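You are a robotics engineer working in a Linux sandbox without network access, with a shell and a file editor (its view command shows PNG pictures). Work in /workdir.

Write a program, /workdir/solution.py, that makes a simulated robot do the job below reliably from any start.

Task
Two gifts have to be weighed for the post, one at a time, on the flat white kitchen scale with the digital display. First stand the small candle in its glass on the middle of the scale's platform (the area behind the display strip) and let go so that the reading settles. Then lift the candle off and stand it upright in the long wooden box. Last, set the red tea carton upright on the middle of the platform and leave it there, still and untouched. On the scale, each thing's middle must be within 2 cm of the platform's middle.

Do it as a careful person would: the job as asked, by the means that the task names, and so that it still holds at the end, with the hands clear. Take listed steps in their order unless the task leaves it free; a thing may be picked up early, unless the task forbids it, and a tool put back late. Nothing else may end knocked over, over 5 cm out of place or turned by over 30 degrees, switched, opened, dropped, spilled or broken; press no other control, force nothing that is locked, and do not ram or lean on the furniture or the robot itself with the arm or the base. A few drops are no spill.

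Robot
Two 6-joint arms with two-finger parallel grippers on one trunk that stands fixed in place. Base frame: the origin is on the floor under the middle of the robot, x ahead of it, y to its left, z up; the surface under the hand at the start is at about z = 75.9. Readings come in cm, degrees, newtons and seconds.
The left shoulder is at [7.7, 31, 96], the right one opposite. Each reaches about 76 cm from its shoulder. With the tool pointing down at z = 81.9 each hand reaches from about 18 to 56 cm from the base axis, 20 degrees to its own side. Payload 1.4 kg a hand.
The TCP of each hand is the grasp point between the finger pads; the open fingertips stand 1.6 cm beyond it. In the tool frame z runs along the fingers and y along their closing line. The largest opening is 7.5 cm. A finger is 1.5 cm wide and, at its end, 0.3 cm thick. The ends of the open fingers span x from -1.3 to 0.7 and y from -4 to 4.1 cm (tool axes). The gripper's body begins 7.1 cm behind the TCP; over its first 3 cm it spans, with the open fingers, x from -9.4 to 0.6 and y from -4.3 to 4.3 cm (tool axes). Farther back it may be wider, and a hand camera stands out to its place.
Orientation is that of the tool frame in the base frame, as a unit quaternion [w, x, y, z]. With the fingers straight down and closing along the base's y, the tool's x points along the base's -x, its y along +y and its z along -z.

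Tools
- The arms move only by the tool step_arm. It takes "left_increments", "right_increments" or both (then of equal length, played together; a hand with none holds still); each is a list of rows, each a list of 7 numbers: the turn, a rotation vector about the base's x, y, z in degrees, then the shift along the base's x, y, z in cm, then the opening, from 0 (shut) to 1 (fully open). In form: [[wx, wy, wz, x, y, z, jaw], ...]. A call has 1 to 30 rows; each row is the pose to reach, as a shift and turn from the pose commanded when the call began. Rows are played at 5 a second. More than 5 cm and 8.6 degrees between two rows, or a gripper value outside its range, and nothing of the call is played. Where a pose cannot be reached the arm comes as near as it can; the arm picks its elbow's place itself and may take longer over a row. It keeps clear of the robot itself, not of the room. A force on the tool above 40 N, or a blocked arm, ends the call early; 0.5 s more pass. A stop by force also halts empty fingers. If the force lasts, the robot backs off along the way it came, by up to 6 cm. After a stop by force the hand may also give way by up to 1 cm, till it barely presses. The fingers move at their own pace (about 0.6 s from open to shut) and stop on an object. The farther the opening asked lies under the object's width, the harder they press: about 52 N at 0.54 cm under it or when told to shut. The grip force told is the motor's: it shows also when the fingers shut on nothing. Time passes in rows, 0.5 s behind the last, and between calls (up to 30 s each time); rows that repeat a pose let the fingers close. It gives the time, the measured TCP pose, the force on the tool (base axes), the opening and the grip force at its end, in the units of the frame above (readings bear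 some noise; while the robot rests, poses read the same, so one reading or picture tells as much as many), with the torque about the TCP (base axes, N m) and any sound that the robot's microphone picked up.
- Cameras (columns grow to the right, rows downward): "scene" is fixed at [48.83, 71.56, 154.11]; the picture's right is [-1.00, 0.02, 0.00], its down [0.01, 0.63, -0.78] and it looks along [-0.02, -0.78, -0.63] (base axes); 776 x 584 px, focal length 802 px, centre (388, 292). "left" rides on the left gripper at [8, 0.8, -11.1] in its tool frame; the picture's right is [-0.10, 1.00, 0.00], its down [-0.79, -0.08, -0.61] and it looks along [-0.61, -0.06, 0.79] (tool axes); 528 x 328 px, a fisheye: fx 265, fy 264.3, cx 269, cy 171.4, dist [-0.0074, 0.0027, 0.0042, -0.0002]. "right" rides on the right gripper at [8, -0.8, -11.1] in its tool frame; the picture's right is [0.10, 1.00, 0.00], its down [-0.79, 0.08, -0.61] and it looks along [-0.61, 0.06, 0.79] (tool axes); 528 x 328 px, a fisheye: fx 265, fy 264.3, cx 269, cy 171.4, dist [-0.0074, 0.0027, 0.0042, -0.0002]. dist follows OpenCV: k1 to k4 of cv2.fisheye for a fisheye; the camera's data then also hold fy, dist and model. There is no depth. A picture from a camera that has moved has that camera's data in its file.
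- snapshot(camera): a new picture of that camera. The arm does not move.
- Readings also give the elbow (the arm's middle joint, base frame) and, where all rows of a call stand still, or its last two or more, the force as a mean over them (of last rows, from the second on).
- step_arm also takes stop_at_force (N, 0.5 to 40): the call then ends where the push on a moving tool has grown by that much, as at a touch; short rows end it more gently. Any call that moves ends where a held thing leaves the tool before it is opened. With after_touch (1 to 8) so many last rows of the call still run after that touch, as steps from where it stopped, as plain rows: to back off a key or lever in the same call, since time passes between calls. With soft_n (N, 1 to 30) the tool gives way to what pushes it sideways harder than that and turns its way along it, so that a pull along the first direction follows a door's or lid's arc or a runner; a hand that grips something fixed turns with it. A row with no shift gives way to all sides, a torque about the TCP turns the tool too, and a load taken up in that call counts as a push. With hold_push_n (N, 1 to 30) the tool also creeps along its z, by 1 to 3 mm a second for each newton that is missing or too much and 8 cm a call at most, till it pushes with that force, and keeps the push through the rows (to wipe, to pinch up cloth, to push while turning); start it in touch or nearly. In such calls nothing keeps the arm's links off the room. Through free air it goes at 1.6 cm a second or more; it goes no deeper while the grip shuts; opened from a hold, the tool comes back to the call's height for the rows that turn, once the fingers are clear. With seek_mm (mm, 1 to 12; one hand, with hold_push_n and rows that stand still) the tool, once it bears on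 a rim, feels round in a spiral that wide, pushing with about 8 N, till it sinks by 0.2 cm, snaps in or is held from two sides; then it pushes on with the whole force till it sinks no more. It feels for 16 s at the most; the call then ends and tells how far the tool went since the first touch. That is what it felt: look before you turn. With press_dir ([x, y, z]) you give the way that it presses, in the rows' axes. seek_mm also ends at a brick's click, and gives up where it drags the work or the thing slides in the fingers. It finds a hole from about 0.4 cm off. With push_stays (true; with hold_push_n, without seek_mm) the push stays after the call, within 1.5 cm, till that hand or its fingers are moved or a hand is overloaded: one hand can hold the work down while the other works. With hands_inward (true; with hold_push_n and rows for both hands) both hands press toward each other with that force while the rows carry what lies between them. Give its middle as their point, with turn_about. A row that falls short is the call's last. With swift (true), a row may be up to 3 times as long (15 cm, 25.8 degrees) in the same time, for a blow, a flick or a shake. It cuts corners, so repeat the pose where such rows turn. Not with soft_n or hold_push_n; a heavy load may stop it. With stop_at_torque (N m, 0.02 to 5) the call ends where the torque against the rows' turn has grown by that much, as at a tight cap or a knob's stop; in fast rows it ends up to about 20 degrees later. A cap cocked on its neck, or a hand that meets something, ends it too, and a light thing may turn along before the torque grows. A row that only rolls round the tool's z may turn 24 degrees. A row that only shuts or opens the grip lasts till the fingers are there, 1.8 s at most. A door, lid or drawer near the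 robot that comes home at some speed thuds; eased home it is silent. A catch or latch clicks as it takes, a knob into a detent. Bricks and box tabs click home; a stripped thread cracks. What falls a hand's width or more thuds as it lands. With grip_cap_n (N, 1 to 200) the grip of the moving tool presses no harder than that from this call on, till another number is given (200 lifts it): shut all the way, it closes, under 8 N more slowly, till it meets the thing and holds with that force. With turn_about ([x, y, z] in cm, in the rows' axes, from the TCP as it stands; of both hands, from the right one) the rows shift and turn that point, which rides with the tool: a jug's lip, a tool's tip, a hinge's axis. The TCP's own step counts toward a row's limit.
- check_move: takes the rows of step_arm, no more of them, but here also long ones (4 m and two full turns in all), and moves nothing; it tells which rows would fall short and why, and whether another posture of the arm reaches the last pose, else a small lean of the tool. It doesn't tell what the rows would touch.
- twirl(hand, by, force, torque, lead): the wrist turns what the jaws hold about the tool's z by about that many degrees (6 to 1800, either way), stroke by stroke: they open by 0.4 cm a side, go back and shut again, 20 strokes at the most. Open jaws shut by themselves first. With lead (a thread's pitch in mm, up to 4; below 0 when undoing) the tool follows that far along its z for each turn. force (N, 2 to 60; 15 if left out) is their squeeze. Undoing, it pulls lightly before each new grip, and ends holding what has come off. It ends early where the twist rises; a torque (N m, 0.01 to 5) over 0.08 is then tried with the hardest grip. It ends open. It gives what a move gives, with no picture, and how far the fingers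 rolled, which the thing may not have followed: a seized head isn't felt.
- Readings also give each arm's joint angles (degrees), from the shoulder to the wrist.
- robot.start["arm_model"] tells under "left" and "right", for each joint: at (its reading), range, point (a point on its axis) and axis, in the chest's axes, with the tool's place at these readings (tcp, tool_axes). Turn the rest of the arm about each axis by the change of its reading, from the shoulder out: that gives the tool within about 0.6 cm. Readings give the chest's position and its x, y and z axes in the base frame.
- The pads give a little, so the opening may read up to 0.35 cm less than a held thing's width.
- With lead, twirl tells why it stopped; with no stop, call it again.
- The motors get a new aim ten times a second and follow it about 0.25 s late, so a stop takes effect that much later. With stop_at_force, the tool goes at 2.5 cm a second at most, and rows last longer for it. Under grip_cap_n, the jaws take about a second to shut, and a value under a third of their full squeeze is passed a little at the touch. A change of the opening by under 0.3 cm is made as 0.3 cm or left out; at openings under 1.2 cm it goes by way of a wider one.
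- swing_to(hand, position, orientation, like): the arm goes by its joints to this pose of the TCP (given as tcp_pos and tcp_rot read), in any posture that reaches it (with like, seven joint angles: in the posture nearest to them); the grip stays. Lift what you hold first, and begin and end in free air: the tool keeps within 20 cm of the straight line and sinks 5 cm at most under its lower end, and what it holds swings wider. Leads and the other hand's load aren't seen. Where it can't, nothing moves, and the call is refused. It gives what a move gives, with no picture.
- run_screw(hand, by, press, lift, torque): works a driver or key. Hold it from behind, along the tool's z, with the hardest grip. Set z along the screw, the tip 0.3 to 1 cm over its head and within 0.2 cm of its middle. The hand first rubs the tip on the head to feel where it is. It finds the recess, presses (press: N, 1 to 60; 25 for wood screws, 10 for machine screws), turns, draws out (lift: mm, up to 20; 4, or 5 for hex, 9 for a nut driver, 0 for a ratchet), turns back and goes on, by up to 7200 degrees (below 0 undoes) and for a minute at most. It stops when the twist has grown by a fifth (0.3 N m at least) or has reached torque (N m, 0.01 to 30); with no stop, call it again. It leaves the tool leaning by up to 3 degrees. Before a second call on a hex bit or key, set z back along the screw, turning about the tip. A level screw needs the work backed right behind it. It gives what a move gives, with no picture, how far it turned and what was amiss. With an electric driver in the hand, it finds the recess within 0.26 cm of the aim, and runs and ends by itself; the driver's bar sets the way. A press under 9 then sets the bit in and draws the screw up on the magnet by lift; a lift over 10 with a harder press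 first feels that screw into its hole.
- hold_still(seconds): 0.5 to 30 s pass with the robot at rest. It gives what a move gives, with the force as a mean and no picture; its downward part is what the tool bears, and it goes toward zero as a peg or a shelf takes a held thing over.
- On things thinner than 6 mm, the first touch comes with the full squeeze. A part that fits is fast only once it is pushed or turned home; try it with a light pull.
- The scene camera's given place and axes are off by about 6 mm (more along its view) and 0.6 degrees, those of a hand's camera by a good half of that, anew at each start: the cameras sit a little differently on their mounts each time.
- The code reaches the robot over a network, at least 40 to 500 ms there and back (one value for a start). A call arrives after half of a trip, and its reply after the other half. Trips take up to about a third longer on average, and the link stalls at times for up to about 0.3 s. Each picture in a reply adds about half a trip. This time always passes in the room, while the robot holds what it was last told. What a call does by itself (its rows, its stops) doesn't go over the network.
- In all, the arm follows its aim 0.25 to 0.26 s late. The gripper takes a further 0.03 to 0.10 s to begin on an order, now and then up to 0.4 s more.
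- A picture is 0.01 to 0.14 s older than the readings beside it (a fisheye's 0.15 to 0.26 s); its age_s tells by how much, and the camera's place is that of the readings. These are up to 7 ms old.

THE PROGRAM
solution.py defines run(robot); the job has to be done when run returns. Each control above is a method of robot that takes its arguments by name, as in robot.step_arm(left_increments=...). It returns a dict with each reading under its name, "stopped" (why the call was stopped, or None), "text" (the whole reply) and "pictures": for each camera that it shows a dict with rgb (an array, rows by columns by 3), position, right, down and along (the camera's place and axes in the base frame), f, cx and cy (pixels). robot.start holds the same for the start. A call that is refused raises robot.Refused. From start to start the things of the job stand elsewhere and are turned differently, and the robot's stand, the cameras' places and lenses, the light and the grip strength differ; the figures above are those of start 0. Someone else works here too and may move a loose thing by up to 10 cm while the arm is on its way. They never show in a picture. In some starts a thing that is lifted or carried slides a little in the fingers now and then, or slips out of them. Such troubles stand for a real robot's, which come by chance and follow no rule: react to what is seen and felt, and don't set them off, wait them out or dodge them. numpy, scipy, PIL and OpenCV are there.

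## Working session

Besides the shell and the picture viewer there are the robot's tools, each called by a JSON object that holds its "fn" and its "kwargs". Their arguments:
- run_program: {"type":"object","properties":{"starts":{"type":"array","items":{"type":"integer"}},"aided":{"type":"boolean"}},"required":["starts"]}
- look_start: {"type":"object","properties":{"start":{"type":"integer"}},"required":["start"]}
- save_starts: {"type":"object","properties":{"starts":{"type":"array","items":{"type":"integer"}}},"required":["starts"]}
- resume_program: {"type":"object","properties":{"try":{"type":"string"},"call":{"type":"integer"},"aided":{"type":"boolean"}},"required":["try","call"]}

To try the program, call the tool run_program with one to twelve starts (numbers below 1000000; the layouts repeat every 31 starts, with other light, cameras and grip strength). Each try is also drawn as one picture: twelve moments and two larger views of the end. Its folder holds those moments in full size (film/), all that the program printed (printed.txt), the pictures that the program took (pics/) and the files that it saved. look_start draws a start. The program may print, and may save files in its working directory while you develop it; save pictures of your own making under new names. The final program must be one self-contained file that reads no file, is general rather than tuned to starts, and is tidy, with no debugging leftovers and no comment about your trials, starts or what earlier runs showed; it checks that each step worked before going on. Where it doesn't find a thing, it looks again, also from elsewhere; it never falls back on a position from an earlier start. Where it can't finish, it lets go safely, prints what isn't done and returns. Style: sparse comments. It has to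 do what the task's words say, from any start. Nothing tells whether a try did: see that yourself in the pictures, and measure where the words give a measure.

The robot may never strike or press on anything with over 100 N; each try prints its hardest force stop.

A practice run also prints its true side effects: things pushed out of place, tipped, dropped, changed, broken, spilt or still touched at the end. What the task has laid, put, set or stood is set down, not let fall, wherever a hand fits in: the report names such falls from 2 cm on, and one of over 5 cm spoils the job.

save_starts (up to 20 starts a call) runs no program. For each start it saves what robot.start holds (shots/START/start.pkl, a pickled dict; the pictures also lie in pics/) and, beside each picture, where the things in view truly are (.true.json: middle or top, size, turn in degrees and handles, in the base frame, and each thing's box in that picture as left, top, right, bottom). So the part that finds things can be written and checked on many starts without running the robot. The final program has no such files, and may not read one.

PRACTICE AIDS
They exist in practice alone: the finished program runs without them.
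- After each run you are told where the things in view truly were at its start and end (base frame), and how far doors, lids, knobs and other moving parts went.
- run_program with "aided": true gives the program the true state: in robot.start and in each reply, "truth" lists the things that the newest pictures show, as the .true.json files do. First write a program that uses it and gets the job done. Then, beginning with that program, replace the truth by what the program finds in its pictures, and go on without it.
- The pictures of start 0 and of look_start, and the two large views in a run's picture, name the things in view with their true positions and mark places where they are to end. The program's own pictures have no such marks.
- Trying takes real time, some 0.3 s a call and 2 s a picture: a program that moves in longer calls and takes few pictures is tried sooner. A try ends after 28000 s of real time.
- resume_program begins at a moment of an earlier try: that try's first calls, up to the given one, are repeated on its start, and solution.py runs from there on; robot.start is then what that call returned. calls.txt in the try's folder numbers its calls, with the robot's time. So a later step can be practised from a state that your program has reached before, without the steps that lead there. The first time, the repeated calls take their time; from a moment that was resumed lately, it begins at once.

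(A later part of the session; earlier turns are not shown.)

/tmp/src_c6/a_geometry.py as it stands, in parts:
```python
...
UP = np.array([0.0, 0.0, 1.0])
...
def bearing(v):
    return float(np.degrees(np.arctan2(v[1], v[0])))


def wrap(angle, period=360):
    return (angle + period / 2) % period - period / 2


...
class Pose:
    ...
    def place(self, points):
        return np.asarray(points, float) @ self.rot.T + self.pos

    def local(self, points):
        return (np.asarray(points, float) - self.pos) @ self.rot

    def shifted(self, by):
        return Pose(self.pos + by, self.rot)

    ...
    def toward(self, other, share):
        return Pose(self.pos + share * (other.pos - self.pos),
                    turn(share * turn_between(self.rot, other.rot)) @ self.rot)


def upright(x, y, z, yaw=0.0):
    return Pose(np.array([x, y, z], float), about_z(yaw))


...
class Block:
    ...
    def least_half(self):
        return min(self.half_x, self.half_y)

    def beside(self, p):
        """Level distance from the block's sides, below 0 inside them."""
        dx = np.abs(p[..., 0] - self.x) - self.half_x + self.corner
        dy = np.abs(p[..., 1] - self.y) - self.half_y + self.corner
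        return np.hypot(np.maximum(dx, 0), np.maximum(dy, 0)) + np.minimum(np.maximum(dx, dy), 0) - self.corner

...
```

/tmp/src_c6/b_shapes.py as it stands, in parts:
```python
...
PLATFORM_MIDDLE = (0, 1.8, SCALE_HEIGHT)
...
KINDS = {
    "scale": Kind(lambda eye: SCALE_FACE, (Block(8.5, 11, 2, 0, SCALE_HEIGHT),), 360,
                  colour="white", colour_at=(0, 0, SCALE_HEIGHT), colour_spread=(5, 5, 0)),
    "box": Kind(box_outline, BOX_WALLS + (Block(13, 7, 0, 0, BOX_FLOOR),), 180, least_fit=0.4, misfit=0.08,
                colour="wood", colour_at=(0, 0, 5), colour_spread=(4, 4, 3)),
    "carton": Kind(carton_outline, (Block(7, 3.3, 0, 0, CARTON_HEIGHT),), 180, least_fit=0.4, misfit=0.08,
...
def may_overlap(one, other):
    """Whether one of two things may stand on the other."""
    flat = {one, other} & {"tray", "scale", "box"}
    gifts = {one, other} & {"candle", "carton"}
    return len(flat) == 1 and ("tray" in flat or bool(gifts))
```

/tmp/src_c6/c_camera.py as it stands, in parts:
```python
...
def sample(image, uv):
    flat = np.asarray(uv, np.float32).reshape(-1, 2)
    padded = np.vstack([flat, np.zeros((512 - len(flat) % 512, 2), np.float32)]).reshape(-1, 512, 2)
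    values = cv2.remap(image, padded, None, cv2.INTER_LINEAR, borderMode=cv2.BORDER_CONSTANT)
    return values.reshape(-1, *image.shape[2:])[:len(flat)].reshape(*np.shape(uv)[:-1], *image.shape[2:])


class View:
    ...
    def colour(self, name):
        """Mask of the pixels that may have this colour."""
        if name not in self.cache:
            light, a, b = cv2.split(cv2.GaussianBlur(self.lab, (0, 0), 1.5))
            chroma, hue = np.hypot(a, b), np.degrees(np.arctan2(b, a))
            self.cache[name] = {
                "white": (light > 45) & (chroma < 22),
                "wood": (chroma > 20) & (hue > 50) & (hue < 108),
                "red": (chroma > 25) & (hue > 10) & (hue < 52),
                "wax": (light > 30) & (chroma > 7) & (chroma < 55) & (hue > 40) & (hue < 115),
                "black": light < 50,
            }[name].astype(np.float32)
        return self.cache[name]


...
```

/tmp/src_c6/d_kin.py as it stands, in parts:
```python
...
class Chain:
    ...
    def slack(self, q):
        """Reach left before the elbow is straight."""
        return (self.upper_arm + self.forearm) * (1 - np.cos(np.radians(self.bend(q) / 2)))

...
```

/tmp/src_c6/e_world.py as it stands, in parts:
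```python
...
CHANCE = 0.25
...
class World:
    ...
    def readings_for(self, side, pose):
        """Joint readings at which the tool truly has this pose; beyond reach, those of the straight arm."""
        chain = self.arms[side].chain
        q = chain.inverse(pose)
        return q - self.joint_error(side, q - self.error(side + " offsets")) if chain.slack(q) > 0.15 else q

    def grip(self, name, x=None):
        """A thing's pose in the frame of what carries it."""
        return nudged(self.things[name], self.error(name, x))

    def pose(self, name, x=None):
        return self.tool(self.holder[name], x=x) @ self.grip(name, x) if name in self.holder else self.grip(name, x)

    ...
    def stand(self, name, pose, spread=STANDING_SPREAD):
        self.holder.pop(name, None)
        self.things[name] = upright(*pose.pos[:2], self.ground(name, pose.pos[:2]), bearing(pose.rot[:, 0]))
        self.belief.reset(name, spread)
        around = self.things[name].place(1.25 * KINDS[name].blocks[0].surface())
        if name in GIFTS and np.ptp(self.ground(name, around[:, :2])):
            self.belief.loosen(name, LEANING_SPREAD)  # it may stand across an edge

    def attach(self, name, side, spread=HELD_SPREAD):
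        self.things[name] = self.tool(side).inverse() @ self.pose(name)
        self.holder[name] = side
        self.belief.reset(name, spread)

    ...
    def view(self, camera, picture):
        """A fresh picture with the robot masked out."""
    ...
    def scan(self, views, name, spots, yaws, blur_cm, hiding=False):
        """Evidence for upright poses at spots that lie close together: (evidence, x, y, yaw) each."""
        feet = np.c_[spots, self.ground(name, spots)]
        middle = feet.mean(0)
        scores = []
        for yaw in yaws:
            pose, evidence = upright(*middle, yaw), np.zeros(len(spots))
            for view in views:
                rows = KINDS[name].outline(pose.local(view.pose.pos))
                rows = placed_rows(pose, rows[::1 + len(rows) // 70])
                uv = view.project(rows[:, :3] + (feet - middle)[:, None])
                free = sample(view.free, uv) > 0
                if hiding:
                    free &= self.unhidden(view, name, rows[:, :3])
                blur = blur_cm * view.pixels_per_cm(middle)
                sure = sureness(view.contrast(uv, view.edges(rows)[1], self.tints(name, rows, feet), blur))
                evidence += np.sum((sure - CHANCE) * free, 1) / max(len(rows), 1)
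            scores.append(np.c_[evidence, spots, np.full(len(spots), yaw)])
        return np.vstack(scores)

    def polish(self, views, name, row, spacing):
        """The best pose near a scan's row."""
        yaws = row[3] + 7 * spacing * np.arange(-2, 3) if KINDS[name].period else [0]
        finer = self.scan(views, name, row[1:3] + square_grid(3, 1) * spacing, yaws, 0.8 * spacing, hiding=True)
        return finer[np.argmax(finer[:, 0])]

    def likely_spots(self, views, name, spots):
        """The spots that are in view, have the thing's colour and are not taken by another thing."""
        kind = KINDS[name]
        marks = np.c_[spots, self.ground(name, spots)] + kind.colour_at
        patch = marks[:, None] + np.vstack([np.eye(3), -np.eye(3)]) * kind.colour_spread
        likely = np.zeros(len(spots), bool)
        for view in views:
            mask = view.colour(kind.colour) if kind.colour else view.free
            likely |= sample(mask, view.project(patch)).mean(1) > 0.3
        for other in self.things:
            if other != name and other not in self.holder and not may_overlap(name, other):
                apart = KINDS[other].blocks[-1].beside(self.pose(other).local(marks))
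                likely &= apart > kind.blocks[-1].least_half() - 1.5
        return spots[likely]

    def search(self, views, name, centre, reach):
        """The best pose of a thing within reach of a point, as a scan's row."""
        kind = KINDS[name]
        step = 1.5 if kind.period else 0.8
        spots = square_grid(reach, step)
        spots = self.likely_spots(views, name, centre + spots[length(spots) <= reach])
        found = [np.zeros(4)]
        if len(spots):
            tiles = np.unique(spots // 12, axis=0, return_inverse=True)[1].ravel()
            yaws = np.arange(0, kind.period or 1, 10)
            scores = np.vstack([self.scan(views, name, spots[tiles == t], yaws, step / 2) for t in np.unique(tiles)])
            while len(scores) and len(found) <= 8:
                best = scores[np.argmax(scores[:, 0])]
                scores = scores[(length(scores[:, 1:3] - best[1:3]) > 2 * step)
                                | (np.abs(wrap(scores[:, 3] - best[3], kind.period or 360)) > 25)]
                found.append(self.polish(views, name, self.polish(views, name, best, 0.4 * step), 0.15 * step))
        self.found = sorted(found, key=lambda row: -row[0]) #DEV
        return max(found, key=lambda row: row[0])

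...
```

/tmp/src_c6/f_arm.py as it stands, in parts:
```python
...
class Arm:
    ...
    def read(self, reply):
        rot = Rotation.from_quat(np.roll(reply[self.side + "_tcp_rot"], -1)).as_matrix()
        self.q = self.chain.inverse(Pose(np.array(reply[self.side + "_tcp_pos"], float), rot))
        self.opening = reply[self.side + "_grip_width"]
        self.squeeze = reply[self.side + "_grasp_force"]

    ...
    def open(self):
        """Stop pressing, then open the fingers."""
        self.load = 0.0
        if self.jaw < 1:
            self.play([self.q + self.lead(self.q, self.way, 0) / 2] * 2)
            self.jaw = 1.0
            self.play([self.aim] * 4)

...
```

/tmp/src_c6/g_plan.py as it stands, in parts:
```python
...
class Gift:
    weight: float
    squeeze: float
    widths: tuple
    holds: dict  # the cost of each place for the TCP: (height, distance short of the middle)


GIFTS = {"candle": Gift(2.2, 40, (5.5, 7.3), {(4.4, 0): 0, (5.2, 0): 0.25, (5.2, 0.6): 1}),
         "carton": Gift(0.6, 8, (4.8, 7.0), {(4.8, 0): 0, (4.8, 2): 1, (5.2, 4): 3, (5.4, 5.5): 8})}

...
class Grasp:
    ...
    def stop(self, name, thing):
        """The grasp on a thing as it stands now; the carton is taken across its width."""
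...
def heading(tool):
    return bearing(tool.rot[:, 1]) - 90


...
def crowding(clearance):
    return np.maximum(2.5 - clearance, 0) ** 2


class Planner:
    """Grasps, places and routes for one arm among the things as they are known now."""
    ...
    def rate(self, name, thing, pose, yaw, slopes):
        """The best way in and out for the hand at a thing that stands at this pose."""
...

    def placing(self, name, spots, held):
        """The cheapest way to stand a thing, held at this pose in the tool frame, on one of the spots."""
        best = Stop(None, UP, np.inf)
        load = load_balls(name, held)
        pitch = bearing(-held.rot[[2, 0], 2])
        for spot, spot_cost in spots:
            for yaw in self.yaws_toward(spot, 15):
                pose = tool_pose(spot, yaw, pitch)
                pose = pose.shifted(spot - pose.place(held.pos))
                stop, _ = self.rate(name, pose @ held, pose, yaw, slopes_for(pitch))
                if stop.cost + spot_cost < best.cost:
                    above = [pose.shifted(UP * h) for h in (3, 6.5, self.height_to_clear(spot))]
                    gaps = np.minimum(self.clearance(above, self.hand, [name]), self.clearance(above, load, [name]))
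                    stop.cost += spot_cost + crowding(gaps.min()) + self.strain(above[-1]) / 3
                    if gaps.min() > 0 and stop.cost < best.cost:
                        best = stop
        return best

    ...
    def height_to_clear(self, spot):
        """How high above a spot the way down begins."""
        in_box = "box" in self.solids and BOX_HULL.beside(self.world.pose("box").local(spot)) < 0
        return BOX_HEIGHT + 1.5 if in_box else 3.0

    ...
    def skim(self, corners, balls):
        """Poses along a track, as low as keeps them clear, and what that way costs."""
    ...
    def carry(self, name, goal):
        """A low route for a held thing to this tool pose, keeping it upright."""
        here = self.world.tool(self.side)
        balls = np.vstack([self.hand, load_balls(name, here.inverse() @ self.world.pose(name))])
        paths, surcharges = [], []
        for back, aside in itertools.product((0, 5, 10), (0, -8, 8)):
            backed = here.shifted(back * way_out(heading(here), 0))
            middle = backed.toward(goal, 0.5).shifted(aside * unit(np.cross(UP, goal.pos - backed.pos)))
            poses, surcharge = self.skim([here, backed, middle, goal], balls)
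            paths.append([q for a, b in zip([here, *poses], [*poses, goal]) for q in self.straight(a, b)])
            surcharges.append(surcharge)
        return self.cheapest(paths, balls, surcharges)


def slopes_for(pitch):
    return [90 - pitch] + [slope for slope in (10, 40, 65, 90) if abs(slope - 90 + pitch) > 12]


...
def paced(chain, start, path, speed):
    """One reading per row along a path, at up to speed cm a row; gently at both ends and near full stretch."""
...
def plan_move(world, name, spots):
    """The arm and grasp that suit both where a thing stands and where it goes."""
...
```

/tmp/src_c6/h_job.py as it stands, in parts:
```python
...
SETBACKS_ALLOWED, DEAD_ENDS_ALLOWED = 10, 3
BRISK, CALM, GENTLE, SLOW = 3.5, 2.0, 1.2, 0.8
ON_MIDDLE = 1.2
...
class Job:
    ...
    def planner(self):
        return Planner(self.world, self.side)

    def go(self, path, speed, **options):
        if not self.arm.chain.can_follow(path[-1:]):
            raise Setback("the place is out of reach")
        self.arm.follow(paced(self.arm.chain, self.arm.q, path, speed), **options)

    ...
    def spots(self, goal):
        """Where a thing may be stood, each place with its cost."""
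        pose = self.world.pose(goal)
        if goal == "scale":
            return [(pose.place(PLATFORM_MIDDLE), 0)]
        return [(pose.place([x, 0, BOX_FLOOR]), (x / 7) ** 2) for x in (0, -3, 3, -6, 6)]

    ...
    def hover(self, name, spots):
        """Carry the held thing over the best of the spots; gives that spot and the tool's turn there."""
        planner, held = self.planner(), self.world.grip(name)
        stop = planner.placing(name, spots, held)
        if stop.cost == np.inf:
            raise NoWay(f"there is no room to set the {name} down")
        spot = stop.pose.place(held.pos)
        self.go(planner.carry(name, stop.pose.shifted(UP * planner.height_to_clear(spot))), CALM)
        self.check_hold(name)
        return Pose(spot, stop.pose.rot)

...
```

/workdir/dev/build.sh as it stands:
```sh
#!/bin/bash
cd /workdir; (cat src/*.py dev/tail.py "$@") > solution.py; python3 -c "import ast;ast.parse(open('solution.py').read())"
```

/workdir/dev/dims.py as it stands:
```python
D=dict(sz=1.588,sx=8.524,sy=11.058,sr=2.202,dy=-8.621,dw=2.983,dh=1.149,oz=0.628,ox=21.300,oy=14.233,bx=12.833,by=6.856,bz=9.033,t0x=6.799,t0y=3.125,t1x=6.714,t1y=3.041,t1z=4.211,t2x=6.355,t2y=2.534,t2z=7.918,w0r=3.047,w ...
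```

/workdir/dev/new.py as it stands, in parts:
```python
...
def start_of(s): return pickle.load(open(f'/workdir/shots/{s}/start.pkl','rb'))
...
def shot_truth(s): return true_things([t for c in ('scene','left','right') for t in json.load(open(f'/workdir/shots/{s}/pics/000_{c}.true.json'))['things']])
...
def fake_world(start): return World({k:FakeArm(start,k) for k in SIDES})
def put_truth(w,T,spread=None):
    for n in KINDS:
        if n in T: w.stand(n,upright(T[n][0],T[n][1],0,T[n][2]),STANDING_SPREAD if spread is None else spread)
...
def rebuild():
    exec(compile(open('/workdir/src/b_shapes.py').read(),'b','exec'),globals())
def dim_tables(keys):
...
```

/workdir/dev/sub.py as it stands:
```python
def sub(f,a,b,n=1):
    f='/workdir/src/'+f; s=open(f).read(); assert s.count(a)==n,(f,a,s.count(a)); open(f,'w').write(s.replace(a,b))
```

View /tmp/m.png

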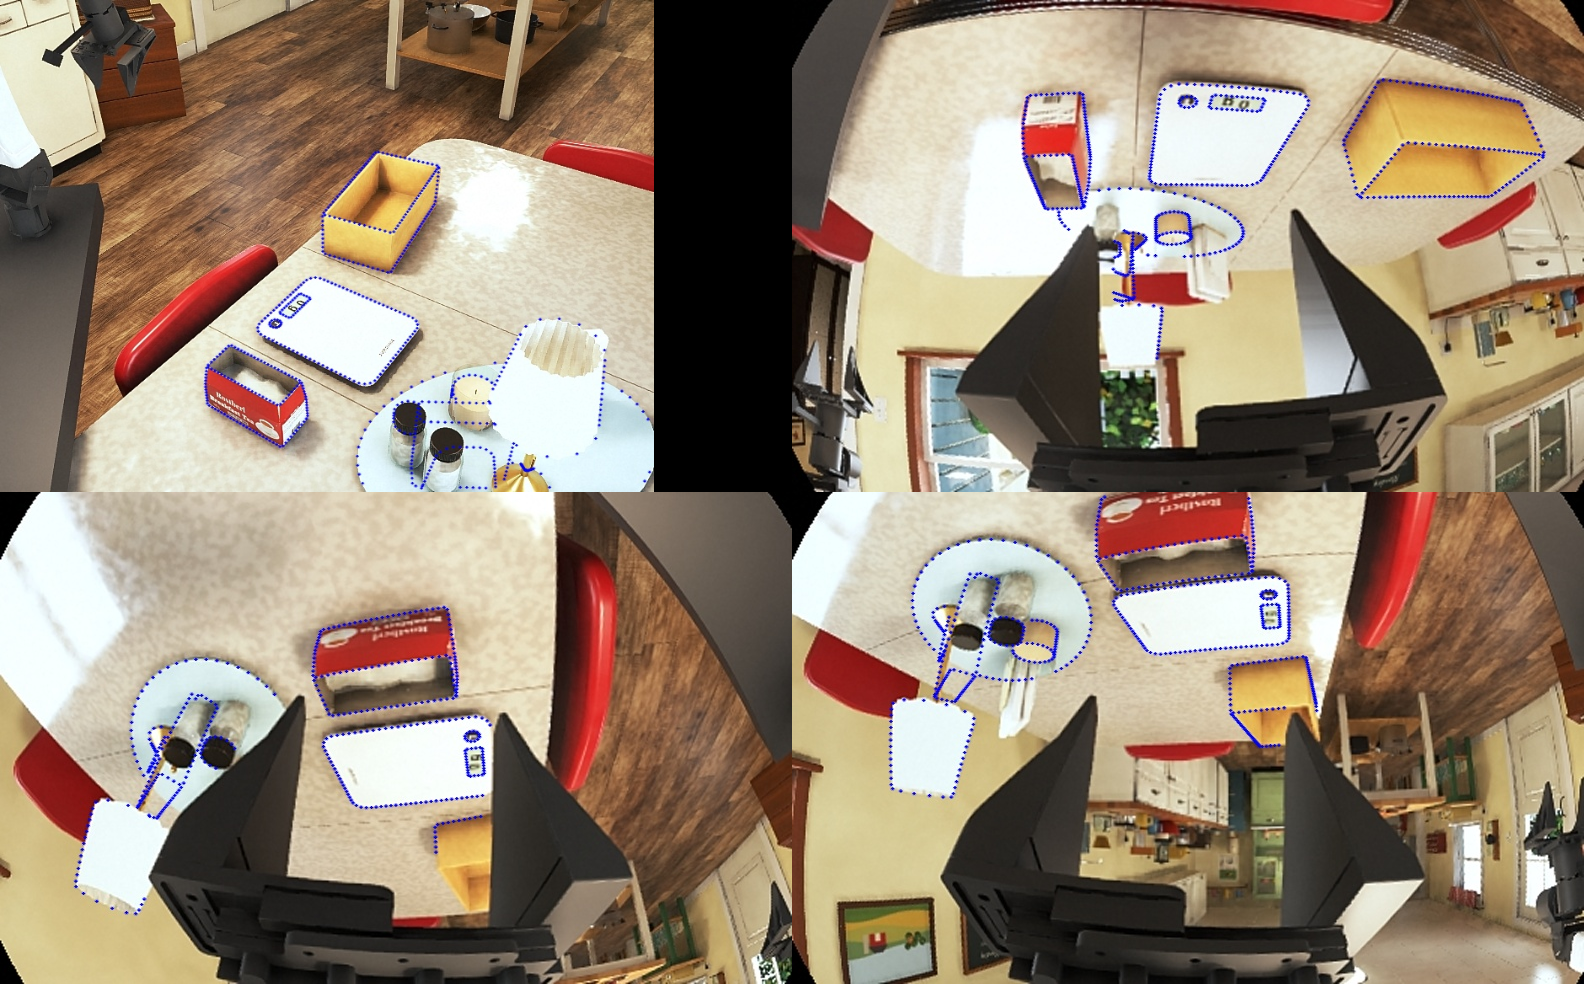

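```bash
cd /workdir; python - <<'E'
exec(open('dev/sub.py').read())
sub('c_camera.py','''                "black": light < 50,
''','''                "black": light < 50,
                "glare": light > 96,
''')
sub('e_world.py','''                evidence += np.sum((sure - CHANCE) * free, 1) / max(len(rows), 1)
''','''                expected = CHANCE * (1 - sample(view.colour("glare"), uv))  # no edge shows in overexposed parts
                evidence += np.sum((sure - expected) * free, 1) / max(len(rows), 1)
''')
sub('e_world.py','''        for other in self.things:
            if other != name and other not in self.holder and not may_overlap(name, other):
                apart = KINDS[other].blocks[-1].beside(self.pose(other).local(marks))
                likely &= apart > kind.blocks[-1].least_half() - 1.5
        return spots[likely]
''','''        for other in self.neighbours(name):
            likely &= keeps_off(other, self.pose(other), name, marks)
        return spots[likely]
''')
sub('e_world.py','''    def likely_spots(self, views, name, spots):''','''    def neighbours(self, name):
        """The standing things that this one cannot share a place with."""
        return [other for other in self.things if other not in (name, *self.holder) and not may_overlap(name, other)]

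    def likely_spots(self, views, name, spots):''')
sub('e_world.py','''                found.append(self.polish(views, name, self.polish(views, name, best, 0.4 * step), 0.15 * step))
''','''                pose = upright(*best[1:3], TABLE, best[3])
                if all(keeps_off(name, pose, other, self.pose(other).pos) for other in self.neighbours(name)):
                    found.append(self.polish(views, name, self.polish(views, name, best, 0.4 * step), 0.15 * step))
''')
sub('b_shapes.py','''    return len(flat) == 1 and ("tray" in flat or bool(gifts))
''','''    return len(flat) == 1 and ("tray" in flat or bool(gifts))


def keeps_off(name, pose, other, places):
    """Whether a thing at this pose leaves room for another at these places."""
    return KINDS[name].blocks[-1].beside(pose.local(places)) > KINDS[other].blocks[-1].least_half() - 1.5
''')
E
cat dev/sub.py; time python dev/surveys.py runs/017_* runs/018_* > /tmp/sv_new.txt; cut -c5- /tmp/sv_new.txt
```

```text
def sub(f,a,b,n=1):
    f='/workdir/src/'+f; s=open(f).read(); assert s.count(a)==n,(f,a,s.count(a)); open(f,'w').write(s.replace(a,b))
start100 scal:0.0(1.69) box:0.4(1.45) cart:0.2(1.86) tray:0.4(0.70) lamp:0.5(0.69) shak:0.2(1.74) seco:0.5(1.03) napk:1.4(0.85) cand:0.3(1.20)  seen 96969
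start101 scal:0.0(2.03) box:0.3(1.47) cart:0.1(1.57) tray:0.1(0.78) lamp:0.1(0.64) shak:0.1(0.91) seco:0.2(0.63) napk:0.3(0.79) cand:0.1(1.01)  seen 95957
start102 scal:0.0(2.37) box:0.4(1.34) cart:0.1(1.54) tray:0.2(1.18) lamp:0.2(0.95) shak:0.2(1.90) seco:0.2(1.80) napk:0.4(0.49) cand:0.1(1.37)  seen 95869
start103 scal:0.0(2.41) box:0.4(1.26) cart:0.1(1.55) tray:0.1(0.99) lamp:0.1(0.99) shak:0.2(2.05) seco:0.2(1.91) napk:0.8(0.33) cand:0.1(1.18)  seen 97979
start104 scal:0.0(1.63) box:0.1(1.57) cart:0.0(1.37) tray:0.1(0.77) lamp:0.2(0.77) shak:0.0(0.84) seco:0.2(0.41) napk:0.4(0.90) cand:0.0(1.30)  seen 86958
start105 scal:0.0(2.13) box:?(1.27) cart:0.1(1.44) tray:0.2(1.24) lamp:0.1(0.94) shak:0.3(1.67) seco:0.1(1.51) napk:0.3(0.48) cand:0.2(1.16)  seen 95879
start106 scal:0.0(1.47) box:0.2(1.35) cart:0.1(1.43) tray:0.3(0.89) lamp:0.3(0.75) shak:0.2(1.26) seco:0.2(0.69) napk:0.6(0.84) cand:0.1(1.21)  seen 95979
start107 scal:0.0(2.26) box:0.1(1.39) cart:0.1(1.26) tray:0.2(1.05) lamp:0.3(0.80) shak:0.2(1.20) seco:0.3(1.16) napk:0.3(0.44) cand:0.2(0.98)  seen 74889
start108 scal:0.0(1.61) box:0.2(1.41) cart:0.1(1.58) tray:0.3(0.90) lamp:0.4(0.67) shak:0.2(1.35) seco:0.3(0.82) napk:0.8(0.84) cand:0.2(1.30)  seen 95978
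start109 scal:0.0(2.42) box:0.3(1.43) cart:0.1(1.65) tray:0.1(1.27) lamp:0.2(1.03) shak:0.0(2.17) seco:0.1(2.08) napk:0.4(0.47) cand:0.0(1.41)  seen 97979
start110 scal:0.0(2.23) box:0.5(1.25) cart:0.3(1.39) tray:0.3(1.07) lamp:0.5(1.07) shak:0.4(1.47) seco:0.3(1.28) napk:0.7(0.53) cand:0.3(1.28)  seen 78979
start111 scal:0.0(2.39) box:0.2(1.36) cart:0.3(1.34) tray:0.4(0.95) lamp:0.4(0.86) shak:0.3(1.80) seco:0.3(1.75) napk:0.5(0.32) cand:0.3(1.09)  seen 94789
start101 scal:0.0(2.02) box:0.2(1.45) cart:0.1(1.55) tray:0.1(0.81) lamp:0.2(0.66) shak:0.0(0.89) seco:0.2(0.63) napk:0.3(0.77) cand:0.1(1.03)  seen 95957
start105 scal:0.0(2.11) box:?(1.27) cart:0.1(1.45) tray:0.2(1.22) lamp:0.2(0.94) shak:0.2(1.70) seco:0.2(1.44) napk:0.5(0.48) cand:0.1(1.09)  seen 95879
start112 scal:0.0(1.83) box:0.0(1.53) cart:0.1(1.57) tray:0.1(0.67) lamp:0.1(0.62) shak:0.0(1.20) seco:0.1(0.78) napk:0.5(0.81) cand:0.1(1.20)  seen 96968
start113 scal:0.0(1.83) box:0.2(1.29) cart:0.1(1.69) tray:0.1(0.89) lamp:0.4(0.79) shak:0.2(1.07) seco:0.1(0.80) napk:0.7(0.85) cand:0.1(1.50)  seen 96869
start114 scal:0.0(2.47) box:0.6(1.48) cart:0.2(1.54) tray:0.3(1.11) lamp:0.4(0.91) shak:0.3(2.13) seco:0.3(2.04) napk:0.6(0.44) cand:0.3(1.40)  seen 98979
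start115 scal:0.0(1.53) box:0.4(1.63) cart:0.1(1.77) tray:0.3(0.77) lamp:0.3(0.73) shak:0.2(1.45) seco:0.3(0.89) napk:0.3(0.95) cand:0.2(1.23)  seen 96967
start116 scal:0.0(1.75) box:0.4(1.30) cart:0.2(1.44) tray:0.3(0.86) lamp:0.3(0.71) shak:0.2(1.26) seco:0.3(1.04) napk:0.4(0.78) cand:0.3(1.13)  seen 95959
start117 scal:0.0(2.27) box:0.5(1.27) cart:0.1(1.51) tray:0.2(1.16) lamp:0.4(0.96) shak:0.3(1.92) seco:0.2(1.77) napk:0.5(0.52) cand:0.2(1.31)  seen 95879
start118 scal:0.0(2.44) box:0.3(1.36) cart:0.0(1.58) tray:0.2(1.07) lamp:0.3(0.84) shak:0.0(1.92) seco:0.1(1.75) napk:0.9(0.36) cand:0.1(0.92)  seen 74879
start119 scal:0.0(2.39) box:0.1(1.55) cart:0.1(1.62) tray:0.2(0.72) lamp:0.9(0.71) shak:0.2(0.76) seco:0.3(0.69) napk:0.4(0.92) cand:0.2(1.28)  seen 96869
start120 scal:0.0(2.49) box:0.2(1.49) cart:0.2(1.48) tray:0.3(1.10) lamp:0.4(1.08) shak:0.2(1.94) seco:0.3(1.28) napk:0.3(0.57) cand:0.2(1.20)  seen 95899
start121 scal:0.0(1.44) box:0.3(0.71) cart:0.3(1.31) tray:0.2(0.79) lamp:0.2(0.32) shak:0.2(1.51) seco:0.1(0.78) napk:0.9(0.74) cand:0.1(0.95)  seen 86942
real	5m48.582s
user	11m20.985s
sys	0m3.043s
```

```bash
cd /workdir; sed -n 1,75p src/a_geometry.py | grep -n -A12 'def toward'; python - <<'E'
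exec(open('dev/sub.py').read())
sub('g_plan.py','''                stop, _ = self.rate(name, pose @ held, pose, yaw, slopes_for(pitch))
                if stop.cost + spot_cost < best.cost:
''','''                stop, _ = self.rate(name, pose @ held, pose, yaw, slopes_for(pitch))
                stop.cost += spot_cost + self.tipping_risk(name, yaw)
                if stop.cost < best.cost:
''')
sub('g_plan.py','''                    stop.cost += spot_cost + crowding(gaps.min())''','''                    stop.cost += crowding(gaps.min())''')
sub('g_plan.py','''    def placing(self, name, spots, held):''','''    def tipping_risk(self, name, yaw):
        """The narrow carton is steadiest on the scale's edge when it crosses it aslant."""
        if name != "carton" or "scale" not in self.solids:
            return 0
        return 4 * np.cos(2 * np.radians(yaw - bearing(self.world.pose("scale").rot[:, 0]))) ** 2

    def placing(self, name, spots, held):''')
sub('g_plan.py','''        """A low route for a held thing to this tool pose, keeping it upright."""''','''        """A low route for a held thing to this tool pose, keeping it upright; the carton is best turned early."""''')
sub('g_plan.py','''        for back, aside in itertools.product((0, 5, 10), (0, -8, 8)):
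''','''        for back, aside, turned in itertools.product((0, 5, 10), (0, -8, 8), (1, 0.5) if name == "carton" else [0.5]):
''')
sub('g_plan.py','''            poses, surcharge = self.skim([here, backed, middle, goal], balls)
''','''            poses, surcharge = self.skim([here, backed, Pose(middle.pos, here.toward(goal, turned).rot), goal], balls)
''')
sub('g_plan.py','''            surcharges.append(surcharge)
''','''            surcharges.append(surcharge + 30 * (1 - turned))
''')
sub('h_job.py','''        self.go(planner.carry(name, stop.pose.shifted(UP * planner.height_to_clear(spot))), CALM)
''','''        self.go(planner.carry(name, stop.pose.shifted(UP * planner.height_to_clear(spot))), GIFTS[name].speed)
''')
sub('g_plan.py','''    widths: tuple
''','''    speed: float
    widths: tuple
''')
sub('g_plan.py','Gift(2.2, 40, (5.5','Gift(2.2, 40, 2.0, (5.5')
sub('g_plan.py','Gift(0.6, 8, (4.8','Gift(0.6, 8, 1.2, (4.8')
sub('h_job.py','BRISK, CALM, GENTLE, SLOW = 3.5, 2.0, 1.2, 0.8','BRISK, GENTLE, SLOW = 3.5, 1.2, 0.8')
E
grep -n CALM src/*.py; cat /tmp/env.py | head -40
```

```text
exec(open('/workdir/dev/new.py').read())
VERBOSE=False
s=int(sys.argv[1]); name=sys.argv[2]
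st=start_of(s); T=shot_truth(s); w=fake_world(st); put_truth(w,T)
if name=='carton' and 'box' in w.things: w.stand('candle',upright(*w.pose('box').pos))
p0=w.pose(name); out=[f'{s} {name} {p0.pos} things {list(w.things)}  (rows: +x up; cols: +y left; * beyond 76 cm)']; t=time.time()
for dx in np.arange(10,-10.1,-2.5):
    row=''
    for dy in np.arange(10,-10.1,-2.5):
        if np.hypot(dx,dy)>10.7: row+='       '; continue
        w.stand(name,p0.shifted([dx,dy,0])); p=w.pose(name); P=Planner(w,'left')
        foot=p.place(KINDS[name].blocks[0].surface())[:,:2]
        g=w.ground(name,foot)
        if P.clearance([p.shifted(UP*1.2)],load_balls(name,upright(0,0,0)),[name])[0]<0 or np.ptp(g)>1: row+='     # '; continue
        res=[]; globals()['note']=lambda *a: res.append(a)
        gr=plan_move(w,name,goal_spots(w,'scale')); d=min(length(p.pos+[0,0,3.5]-[7.7,y,96]) for y in (31,-31))
        row+=('%5.1f%s'%(res[-1][2][0],gr.side[0]) if gr else '  --%2.0f'%d)+('*' if d>76 else '~' if np.ptp(g) else ' ')
    out.append(row)
print('\n'.join(out),'\n%.0f s'%(time.time()-t))
```

```bash
cd /workdir; cat > /tmp/p3.py <<'E'
exec(open('/workdir/dev/new.py').read())
res=[]
def note(*a): res.append(a)
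def trial(s,d=(0,0)):
    st=start_of(s); T=shot_truth(s); w=fake_world(st); put_truth(w,T)
    if 'box' in w.things: w.stand('candle',upright(*w.pose('box').pos))
    w.stand('carton',w.pose('carton').shifted([*d,0]))
    spots=[(w.pose('scale').place(PLATFORM_MIDDLE),0)]
    t=time.time(); g=plan_move(w,'carton',spots); c=res[-1][2][0]
    if not g: return f'{s} {d} none'
    stop=g.stop('carton',w.pose('carton')); arm=w.arms[g.side]; arm.q=w.readings_for(g.side,stop.pose); w.attach('carton',g.side)
    arm.q=w.readings_for(g.side,stop.pose.shifted(1.5*UP+stop.away))
    P=Planner(w,g.side); pl=P.placing('carton',spots,w.grip('carton')); t1=time.time()
    try: path=P.carry('carton',pl.pose.shifted(3*UP))
    except Setback as e: return f'{s} {d} {e}'
    k=int(np.argmin(res[-1][1]))
    return f'{s} {d} cost {c:.1f} {g.side} yaw {wrap(g.yaw):.0f} pitch {g.pitch} hold {g.hold} -> {wrap(heading(pl.pose)):.0f} off-diag {abs(wrap(heading(pl.pose)-T["scale"][2]-45,90)):.0f} route {k} {res[-1][1].min():.0f} rows {len(paced(arm.chain,arm.q,path,1.2))} minslack {min(arm.chain.slack(q) for q in path):.1f} t {t1-t:.0f}+{time.time()-t1:.0f}'
from multiprocessing import Pool
with Pool(2) as p:
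    for l in p.starmap(trial,[(s,(0,0)) for s in (0,1,2,3,5,8,9,10,15,26,28)]+[(s,d) for s in (0,1) for d in ((7,0),(-7,0),(0,-8),(5,-7),(-6,-7))]): print(l)
E
python /tmp/p3.py
```

```text
0 (0, 0) cost 1.9 right yaw 45 pitch 40 hold (4.8, 0) -> -4 off-diag 4 route 0 31 rows 32 minslack 1.8 t 0+1
1 (0, 0) cost 0.5 left yaw -45 pitch 35 hold (4.8, 0) -> 1 off-diag 1 route 0 30 rows 31 minslack 2.7 t 1+1
2 (0, 0) cost 1.9 right yaw 45 pitch 40 hold (4.8, 0) -> -4 off-diag 4 route 0 31 rows 32 minslack 1.8 t 0+1
3 (0, 0) cost 0.7 right yaw 45 pitch 30 hold (4.8, 0) -> 1 off-diag 1 route 0 29 rows 30 minslack 1.8 t 0+1
5 (0, 0) cost 0.5 left yaw -45 pitch 35 hold (4.8, 0) -> 2 off-diag 2 route 0 30 rows 31 minslack 2.6 t 1+1
8 (0, 0) cost 4.3 right yaw 45 pitch 50 hold (4.8, 0) -> -2 off-diag 2 route 0 32 rows 31 minslack 1.6 t 1+1
9 (0, 0) cost 0.5 left yaw -45 pitch 35 hold (4.8, 0) -> 2 off-diag 2 route 0 30 rows 31 minslack 2.6 t 1+1
10 (0, 0) cost 0.5 left yaw -45 pitch 35 hold (4.8, 0) -> 2 off-diag 2 route 0 30 rows 31 minslack 2.7 t 1+1
15 (0, 0) cost 1.9 right yaw 45 pitch 40 hold (4.8, 0) -> -4 off-diag 4 route 0 31 rows 32 minslack 1.8 t 0+2
26 (0, 0) cost 2.1 right yaw 45 pitch 40 hold (4.8, 0) -> 2 off-diag 2 route 0 30 rows 29 minslack 1.5 t 0+1
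28 (0, 0) cost 0.7 right yaw 45 pitch 30 hold (4.8, 0) -> 1 off-diag 1 route 0 29 rows 30 minslack 1.8 t 0+1
0 (7, 0) cost 5.3 right yaw 45 pitch 55 hold (5.2, 4) -> 11 off-diag 11 route 0 31 rows 30 minslack 1.9 t 0+1
0 (-7, 0) cost 0.5 right yaw 45 pitch 25 hold (4.8, 0) -> -4 off-diag 4 route 0 31 rows 30 minslack 3.4 t 0+1
0 (0, -8) cost 2.9 right yaw 45 pitch 40 hold (4.8, 0) -> -4 off-diag 4 route 0 34 rows 35 minslack 1.0 t 0+1
0 (5, -7) cost 5.2 right yaw 45 pitch 55 hold (5.2, 4) -> 11 off-diag 11 route 0 32 rows 32 minslack 2.4 t 0+1
0 (-6, -7) cost 0.6 right yaw 45 pitch 25 hold (4.8, 0) -> -4 off-diag 4 route 0 32 rows 33 minslack 2.5 t 0+1
1 (7, 0) cost 0.5 left yaw -45 pitch 35 hold (4.8, 0) -> 1 off-diag 1 route 0 30 rows 29 minslack 2.7 t 1+1
1 (-7, 0) cost 0.5 left yaw -45 pitch 35 hold (4.8, 0) -> 1 off-diag 1 route 0 31 rows 33 minslack 2.7 t 1+1
1 (0, -8) cost 0.5 left yaw -45 pitch 35 hold (4.8, 0) -> 1 off-diag 1 route 0 31 rows 33 minslack 2.5 t 1+1
1 (5, -7) cost 0.9 left yaw -45 pitch 35 hold (4.8, 0) -> 1 off-diag 1 route 0 32 rows 32 minslack 1.2 t 1+1
1 (-6, -7) cost 0.5 left yaw -45 pitch 35 hold (4.8, 0) -> 1 off-diag 1 route 0 31 rows 35 minslack 2.7 t 1+1
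```

```bash
cd /workdir; dev/build.sh
```

```text
(no output)
```

{"fn": "run_program", "kwargs": {"starts": [114,105,121,398,370,408,308,410,349,303,339,364], "aided": true}}

```text
start 114: the program ran to its end; ended at 242 s after 103 calls; force stops 0; side effects: none; picture: runs/026_start114/film.png
truly, at the start (base frame, cm): jar candle middle [71.2, -16.8, 80.1], turned 135.0 degrees; kitchen scale pan top [57.1, 2.3, 77.8], turned -135.0 degrees; peg box top [66.5, 31.6, 76.7], turned 45.0 degrees; tea box middle [41.0, -9.9, 79.9], turned 135.0 degrees; kitchen scale tare button middle [45.9, 5.7, 77.9], slid to -0.0 (shut 0.0, open 0.2); kitchen scale middle [55.9, 3.5, 76.9], turned -135.0 degrees; peg box middle [66.5, 31.6, 80.5], turned 45.0 degrees; table salt shaker middle [63.3, -26.5, 81.0], turned 135.0 degrees; table pepper shaker middle [60.0, -21.8, 81.0], turned 135.0 degrees; battery table lamp middle [72.8, -29.7, 89.8], turned 135.0 degrees
truly, at the end (base frame, cm): jar candle middle [64.5, 29.8, 80.0], turned 121.0 degrees; tea box middle [57.4, 2.4, 81.7], turned -177.0 degrees
truly, parts that move: kitchen scale tare button slides from 0 (shut) to 2 (open) mm: -0 at the start, -0 to -0 on the way, -0 at the end; table lamp switch turns from 0 (shut) to 50 (open) degrees: 50 at the start, 50 to 50 on the way, 50 at the end
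Setback: something has been moved
calls 104 cpu 74

start 105: the program ran to its end; ended at 235 s after 93 calls; force stops 0; side effects: none; picture: runs/026_start105/film.png
truly, at the start (base frame, cm): jar candle middle [71.2, -16.8, 80.1], turned 135.0 degrees; kitchen scale pan top [57.1, 2.3, 77.8], turned -135.0 degrees; tea box middle [41.0, -9.9, 79.9], turned 135.0 degrees; kitchen scale tare button middle [45.9, 5.7, 77.9], slid to -0.0 (shut 0.0, open 0.2); kitchen scale middle [55.9, 3.5, 76.9], turned -135.0 degrees; table pepper shaker middle [60.0, -21.8, 81.0], turned 135.0 degrees; table salt shaker middle [63.3, -26.5, 81.0], turned 135.0 degrees
truly, at the end (base frame, cm): jar candle middle [70.6, 25.5, 80.0], turned 165.0 degrees; kitchen scale pan top [57.1, 2.3, 77.8], turned -135.0 degrees; tea box middle [56.9, 2.2, 81.7], turned -179.0 degrees
truly, parts that move: kitchen scale tare button slides from 0 (shut) to 2 (open) mm: -0 at the start, -0 to -0 on the way, -0 at the end; table lamp switch turns from 0 (shut) to 50 (open) degrees: 50 at the start, 50 to 50 on the way, 50 at the end
calls 94 cpu 71

start 121: the program ran to its end; ended at 259 s after 94 calls; force stops 0; side effects: none; picture: runs/026_start121/film.png
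truly, at the start (base frame, cm): jar candle middle [69.7, 11.0, 80.1], turned -135.0 degrees; kitchen scale pan top [50.7, -3.1, 77.8], turned -45.0 degrees; tea box middle [62.8, -19.2, 79.9], turned -135.0 degrees; peg box middle [20.4, 10.4, 80.5], turned 156.0 degrees; kitchen scale tare button middle [47.2, -14.3, 77.9], slid to -0.0 (shut 0.0, open 0.2); kitchen scale middle [49.4, -4.4, 76.9], turned -45.0 degrees
truly, at the end (base frame, cm): jar candle middle [22.3, 8.2, 80.0], turned 91.0 degrees; kitchen scale pan top [50.7, -3.1, 77.8], turned -45.0 degrees; peg box top [20.0, 9.0, 76.7], turned 151.0 degrees; tea box middle [50.7, -2.8, 81.7], turned -177.0 degrees
truly, parts that move: kitchen scale tare button slides from 0 (shut) to 2 (open) mm: -0 at the start, -0 to -0 on the way, -0 at the end; table lamp switch turns from 0 (shut) to 50 (open) degrees: 50 at the start, 50 to 50 on the way, 50 at the end
calls 95 cpu 81

start 398: the program ran to its end; ended at 233 s after 99 calls; force stops 0; side effects: none; picture: runs/026_start398/film.png
truly, at the start (base frame, cm): jar candle middle [73.3, 14.6, 80.1], turned -135.0 degrees; kitchen scale pan top [54.3, 0.6, 77.8], turned -45.0 degrees; peg box top [29.8, 12.5, 76.7], turned -127.0 degrees; tea box middle [66.5, -15.6, 79.9], turned -135.0 degrees; kitchen scale tare button middle [50.8, -10.7, 77.9], slid to -0.0 (shut 0.0, open 0.2); kitchen scale middle [53.0, -0.7, 76.9], turned -45.0 degrees; peg box middle [29.8, 12.5, 80.5], turned -127.0 degrees
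truly, at the end (base frame, cm): jar candle middle [30.8, 15.3, 80.0], turned -152.0 degrees; kitchen scale pan top [54.3, 0.6, 77.8], turned -45.0 degrees; tea box middle [54.7, 0.8, 81.7], turned -178.0 degrees
truly, parts that move: kitchen scale tare button slides from 0 (shut) to 2 (open) mm: -0 at the start, -0 to -0 on the way, -0 at the end; table lamp switch turns from 0 (shut) to 50 (open) degrees: 50 at the start, 50 to 50 on the way, 50 at the end
calls 100 cpu 69

start 370: the program ran to its end; ended at 230 s after 94 calls; force stops 0; side effects: none; picture: runs/026_start370/film.png
truly, at the start (base frame, cm): jar candle middle [71.2, -16.8, 80.1], turned 135.0 degrees; kitchen scale pan top [57.1, 2.3, 77.8], turned -135.0 degrees; peg box top [71.2, 26.8, 76.7], turned 44.0 degrees; tea box middle [41.0, -9.9, 79.9], turned 135.0 degrees; kitchen scale tare button middle [45.9, 5.7, 77.9], slid to -0.0 (shut 0.0, open 0.2); kitchen scale middle [55.9, 3.5, 76.9], turned -135.0 degrees; table salt shaker middle [63.3, -26.5, 81.0], turned 135.0 degrees; table pepper shaker middle [60.0, -21.8, 81.0], turned 135.0 degrees
truly, at the end (base frame, cm): jar candle middle [69.2, 24.6, 80.0], turned 134.0 degrees; kitchen scale pan top [57.1, 2.3, 77.8], turned -135.0 degrees; peg box top [71.2, 26.8, 76.7], turned 44.0 degrees; tea box middle [57.1, 2.0, 81.7], turned -179.0 degrees
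truly, parts that move: kitchen scale tare button slides from 0 (shut) to 2 (open) mm: -0 at the start, -0 to -0 on the way, -0 at the end; table lamp switch turns from 0 (shut) to 50 (open) degrees: 50 at the start, 50 to 50 on the way, 50 at the end
calls 95 cpu 69

start 408: the program ran to its end; ended at 260 s after 119 calls; force stops 0; side effects: none; picture: runs/026_start408/film.png
truly, at the start (base frame, cm): jar candle middle [71.2, -16.8, 80.1], turned 135.0 degrees; kitchen scale pan top [57.1, 2.3, 77.8], turned -135.0 degrees; peg box top [74.0, 30.3, 76.7], turned -139.0 degrees; tea box middle [41.0, -9.9, 79.9], turned 135.0 degrees; kitchen scale tare button middle [45.9, 5.7, 77.9], slid to -0.0 (shut 0.0, open 0.2); kitchen scale middle [55.9, 3.5, 76.9], turned -135.0 degrees; table salt shaker middle [63.3, -26.5, 81.0], turned 135.0 degrees; table pepper shaker middle [60.0, -21.8, 81.0], turned 135.0 degrees; peg box middle [74.0, 30.3, 80.5], turned -139.0 degrees
truly, at the end (base frame, cm): jar candle middle [70.2, 26.3, 80.0], turned 166.0 degrees; peg box top [74.0, 30.3, 76.7], turned -139.0 degrees; tea box middle [57.2, 2.3, 81.7], turned -179.0 degrees
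truly, parts that move: kitchen scale tare button slides from 0 (shut) to 2 (open) mm: -0 at the start, -0 to -0 on the way, -0 at the end; table lamp switch turns from 0 (shut) to 50 (open) degrees: 50 at the start, 50 to 50 on the way, 50 at the end
Setback: stopped in row 6 (left hand): the held thing left the tool; the commanded pose is now the measured one
Setback: something has been moved
calls 120 cpu 88

start 308: the program ran to its end; ended at 212 s after 92 calls; force stops 0; side effects: none; picture: runs/026_start308/film.png
truly, at the start (base frame, cm): jar candle middle [71.2, -16.8, 80.1], turned 135.0 degrees; kitchen scale pan top [57.1, 2.3, 77.8], turned -135.0 degrees; tea box middle [41.0, -9.9, 79.9], turned 135.0 degrees; kitchen scale tare button middle [45.9, 5.7, 77.9], slid to -0.0 (shut 0.0, open 0.2); kitchen scale middle [55.9, 3.5, 76.9], turned -135.0 degrees
truly, at the end (base frame, cm): jar candle middle [69.0, 24.7, 80.0], turned 136.0 degrees; kitchen scale pan top [57.1, 2.3, 77.8], turned -135.0 degrees; tea box middle [57.4, 2.3, 81.7], turned -179.0 degrees
truly, parts that move: kitchen scale tare button slides from 0 (shut) to 2 (open) mm: -0 at the start, -0 to -0 on the way, -0 at the end; table lamp switch turns from 0 (shut) to 50 (open) degrees: 50 at the start, 50 to 50 on the way, 50 at the end
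calls 93 cpu 71

start 410: the program ran to its end; ended at 269 s after 104 calls; force stops 0; side effects: none; picture: runs/026_start410/film.png
truly, at the start (base frame, cm): jar candle middle [69.8, 11.1, 80.1], turned -135.0 degrees; kitchen scale pan top [52.0, -3.8, 77.8], turned -45.0 degrees; peg box top [32.5, 9.8, 76.7], turned 109.0 degrees; tea box middle [62.9, -19.1, 79.9], turned -135.0 degrees; kitchen scale tare button middle [48.6, -15.1, 77.9], slid to -0.0 (shut 0.0, open 0.2); peg box middle [32.5, 9.8, 80.5], turned 109.0 degrees; kitchen scale middle [50.8, -5.1, 76.9], turned -45.0 degrees
truly, at the end (base frame, cm): jar candle middle [32.0, 9.2, 80.0], turned 131.0 degrees; kitchen scale pan top [52.0, -3.8, 77.8], turned -45.0 degrees; peg box top [32.5, 9.8, 76.7], turned 109.0 degrees; tea box middle [52.2, -3.7, 81.7], turned -90.0 degrees
truly, parts that move: kitchen scale tare button slides from 0 (shut) to 2 (open) mm: -0 at the start, -0 to -0 on the way, -0 at the end; table lamp switch turns from 0 (shut) to 50 (open) degrees: 50 at the start, 50 to 50 on the way, 50 at the end
Setback: something has been moved
calls 105 cpu 76

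start 349: the program ran to its end; ended at 145 s after 41 calls; force stops 0; side effects: jar candle was dragged, not carried; picture: runs/026_start349/film.png
truly, at the start (base frame, cm): jar candle middle [76.9, 11.1, 80.1], turned -135.0 degrees; kitchen scale pan top [57.8, -3.0, 77.8], turned -45.0 degrees; peg box top [29.8, 12.4, 76.7], turned 112.0 degrees; tea box middle [70.0, -19.1, 79.9], turned -135.0 degrees; peg box middle [29.8, 12.4, 80.5], turned 112.0 degrees; kitchen scale tare button middle [54.4, -14.2, 77.9], slid to -0.0 (shut 0.0, open 0.2); kitchen scale middle [56.6, -4.2, 76.9], turned -45.0 degrees; wad of napkins middle [76.2, 22.7, 83.6], turned -95.0 degrees; wad of napkins middle [77.9, 22.2, 84.0], turned -95.0 degrees; napkin holder middle [77.1, 22.6, 81.8], turned -95.0 degrees
truly, at the end (base frame, cm): jar candle middle [82.3, 8.7, 80.1], turned -135.0 degrees; kitchen scale pan top [57.8, -3.0, 77.8], turned -45.0 degrees; peg box top [29.8, 12.4, 76.7], turned 112.0 degrees; tea box middle [70.0, -19.1, 79.9], turned -135.0 degrees
truly, parts that move: kitchen scale tare button slides from 0 (shut) to 2 (open) mm: -0 at the start, -0 to -0 on the way, -0 at the end; table lamp switch turns from 0 (shut) to 50 (open) degrees: 50 at the start, 50 to 50 on the way, 50 at the end
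Setback: something has been moved
Setback: no arm can take the candle to the scale
Setback: no arm can take the candle to the scale
Setback: no arm can take the candle to the scale
Giving up: no arm can take the candle to the scale
Not done: the candle on the scale
Not done: the candle in the box
Not done: the carton on the scale
calls 42 cpu 106

start 303: the program ran to its end; ended at 210 s after 92 calls; force stops 0; side effects: none; picture: runs/026_start303/film.png
truly, at the start (base frame, cm): jar candle middle [71.2, -16.8, 80.1], turned 135.0 degrees; kitchen scale pan top [57.1, 2.3, 77.8], turned -135.0 degrees; peg box top [67.6, 32.4, 76.7], turned 57.0 degrees; tea box middle [41.0, -9.9, 79.9], turned 135.0 degrees; kitchen scale tare button middle [45.9, 5.7, 77.9], slid to -0.0 (shut 0.0, open 0.2); kitchen scale middle [55.9, 3.5, 76.9], turned -135.0 degrees; table pepper shaker middle [60.0, -21.8, 81.0], turned 135.0 degrees; table salt shaker middle [63.3, -26.5, 81.0], turned 135.0 degrees
truly, at the end (base frame, cm): jar candle middle [66.0, 30.1, 80.0], turned 147.0 degrees; tea box middle [57.2, 2.3, 81.7], turned -179.0 degrees
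truly, parts that move: kitchen scale tare button slides from 0 (shut) to 2 (open) mm: -0 at the start, -0 to -0 on the way, -0 at the end; table lamp switch turns from 0 (shut) to 50 (open) degrees: 50 at the start, 50 to 50 on the way, 50 at the end
calls 93 cpu 67

start 339: the program ran to its end; ended at 211 s after 96 calls; force stops 0; side effects: none; picture: runs/026_start339/film.png
truly, at the start (base frame, cm): jar candle middle [71.2, -16.8, 80.1], turned 135.0 degrees; kitchen scale pan top [57.1, 2.3, 77.8], turned -135.0 degrees; peg box top [71.2, 26.8, 76.7], turned 44.0 degrees; tea box middle [41.0, -9.9, 79.9], turned 135.0 degrees; kitchen scale tare button middle [45.9, 5.7, 77.9], slid to -0.0 (shut 0.0, open 0.2); kitchen scale middle [55.9, 3.5, 76.9], turned -135.0 degrees
truly, at the end (base frame, cm): jar candle middle [69.1, 24.8, 80.0], turned 143.0 degrees; kitchen scale pan top [57.1, 2.3, 77.8], turned -135.0 degrees; tea box middle [57.2, 2.2, 81.7], turned -179.0 degrees
truly, parts that move: kitchen scale tare button slides from 0 (shut) to 2 (open) mm: -0 at the start, -0 to -0 on the way, -0 at the end; table lamp switch turns from 0 (shut) to 50 (open) degrees: 50 at the start, 50 to 50 on the way, 50 at the end
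calls 97 cpu 70

start 364: the program ran to its end; ended at 224 s after 96 calls; force stops 0; side effects: none; picture: runs/026_start364/film.png
truly, at the start (base frame, cm): jar candle middle [73.3, 7.6, 80.1], turned -135.0 degrees; kitchen scale pan top [54.3, -6.5, 77.8], turned -45.0 degrees; peg box top [27.5, 8.0, 76.7], turned -72.0 degrees; tea box middle [66.5, -22.6, 79.9], turned -135.0 degrees; kitchen scale tare button middle [50.8, -17.7, 77.9], slid to -0.0 (shut 0.0, open 0.2); kitchen scale middle [53.0, -7.8, 76.9], turned -45.0 degrees; peg box middle [27.5, 8.0, 80.5], turned -72.0 degrees
truly, at the end (base frame, cm): jar candle middle [28.5, 5.6, 80.0], turned -166.0 degrees; kitchen scale pan top [54.3, -6.5, 77.8], turned -45.0 degrees; tea box middle [54.4, -6.4, 81.7], turned 176.0 degrees
truly, parts that move: kitchen scale tare button slides from 0 (shut) to 2 (open) mm: -0 at the start, -0 to -0 on the way, -0 at the end; table lamp switch turns from 0 (shut) to 50 (open) degrees: 50 at the start, 50 to 50 on the way, 50 at the end
calls 97 cpu 71
```

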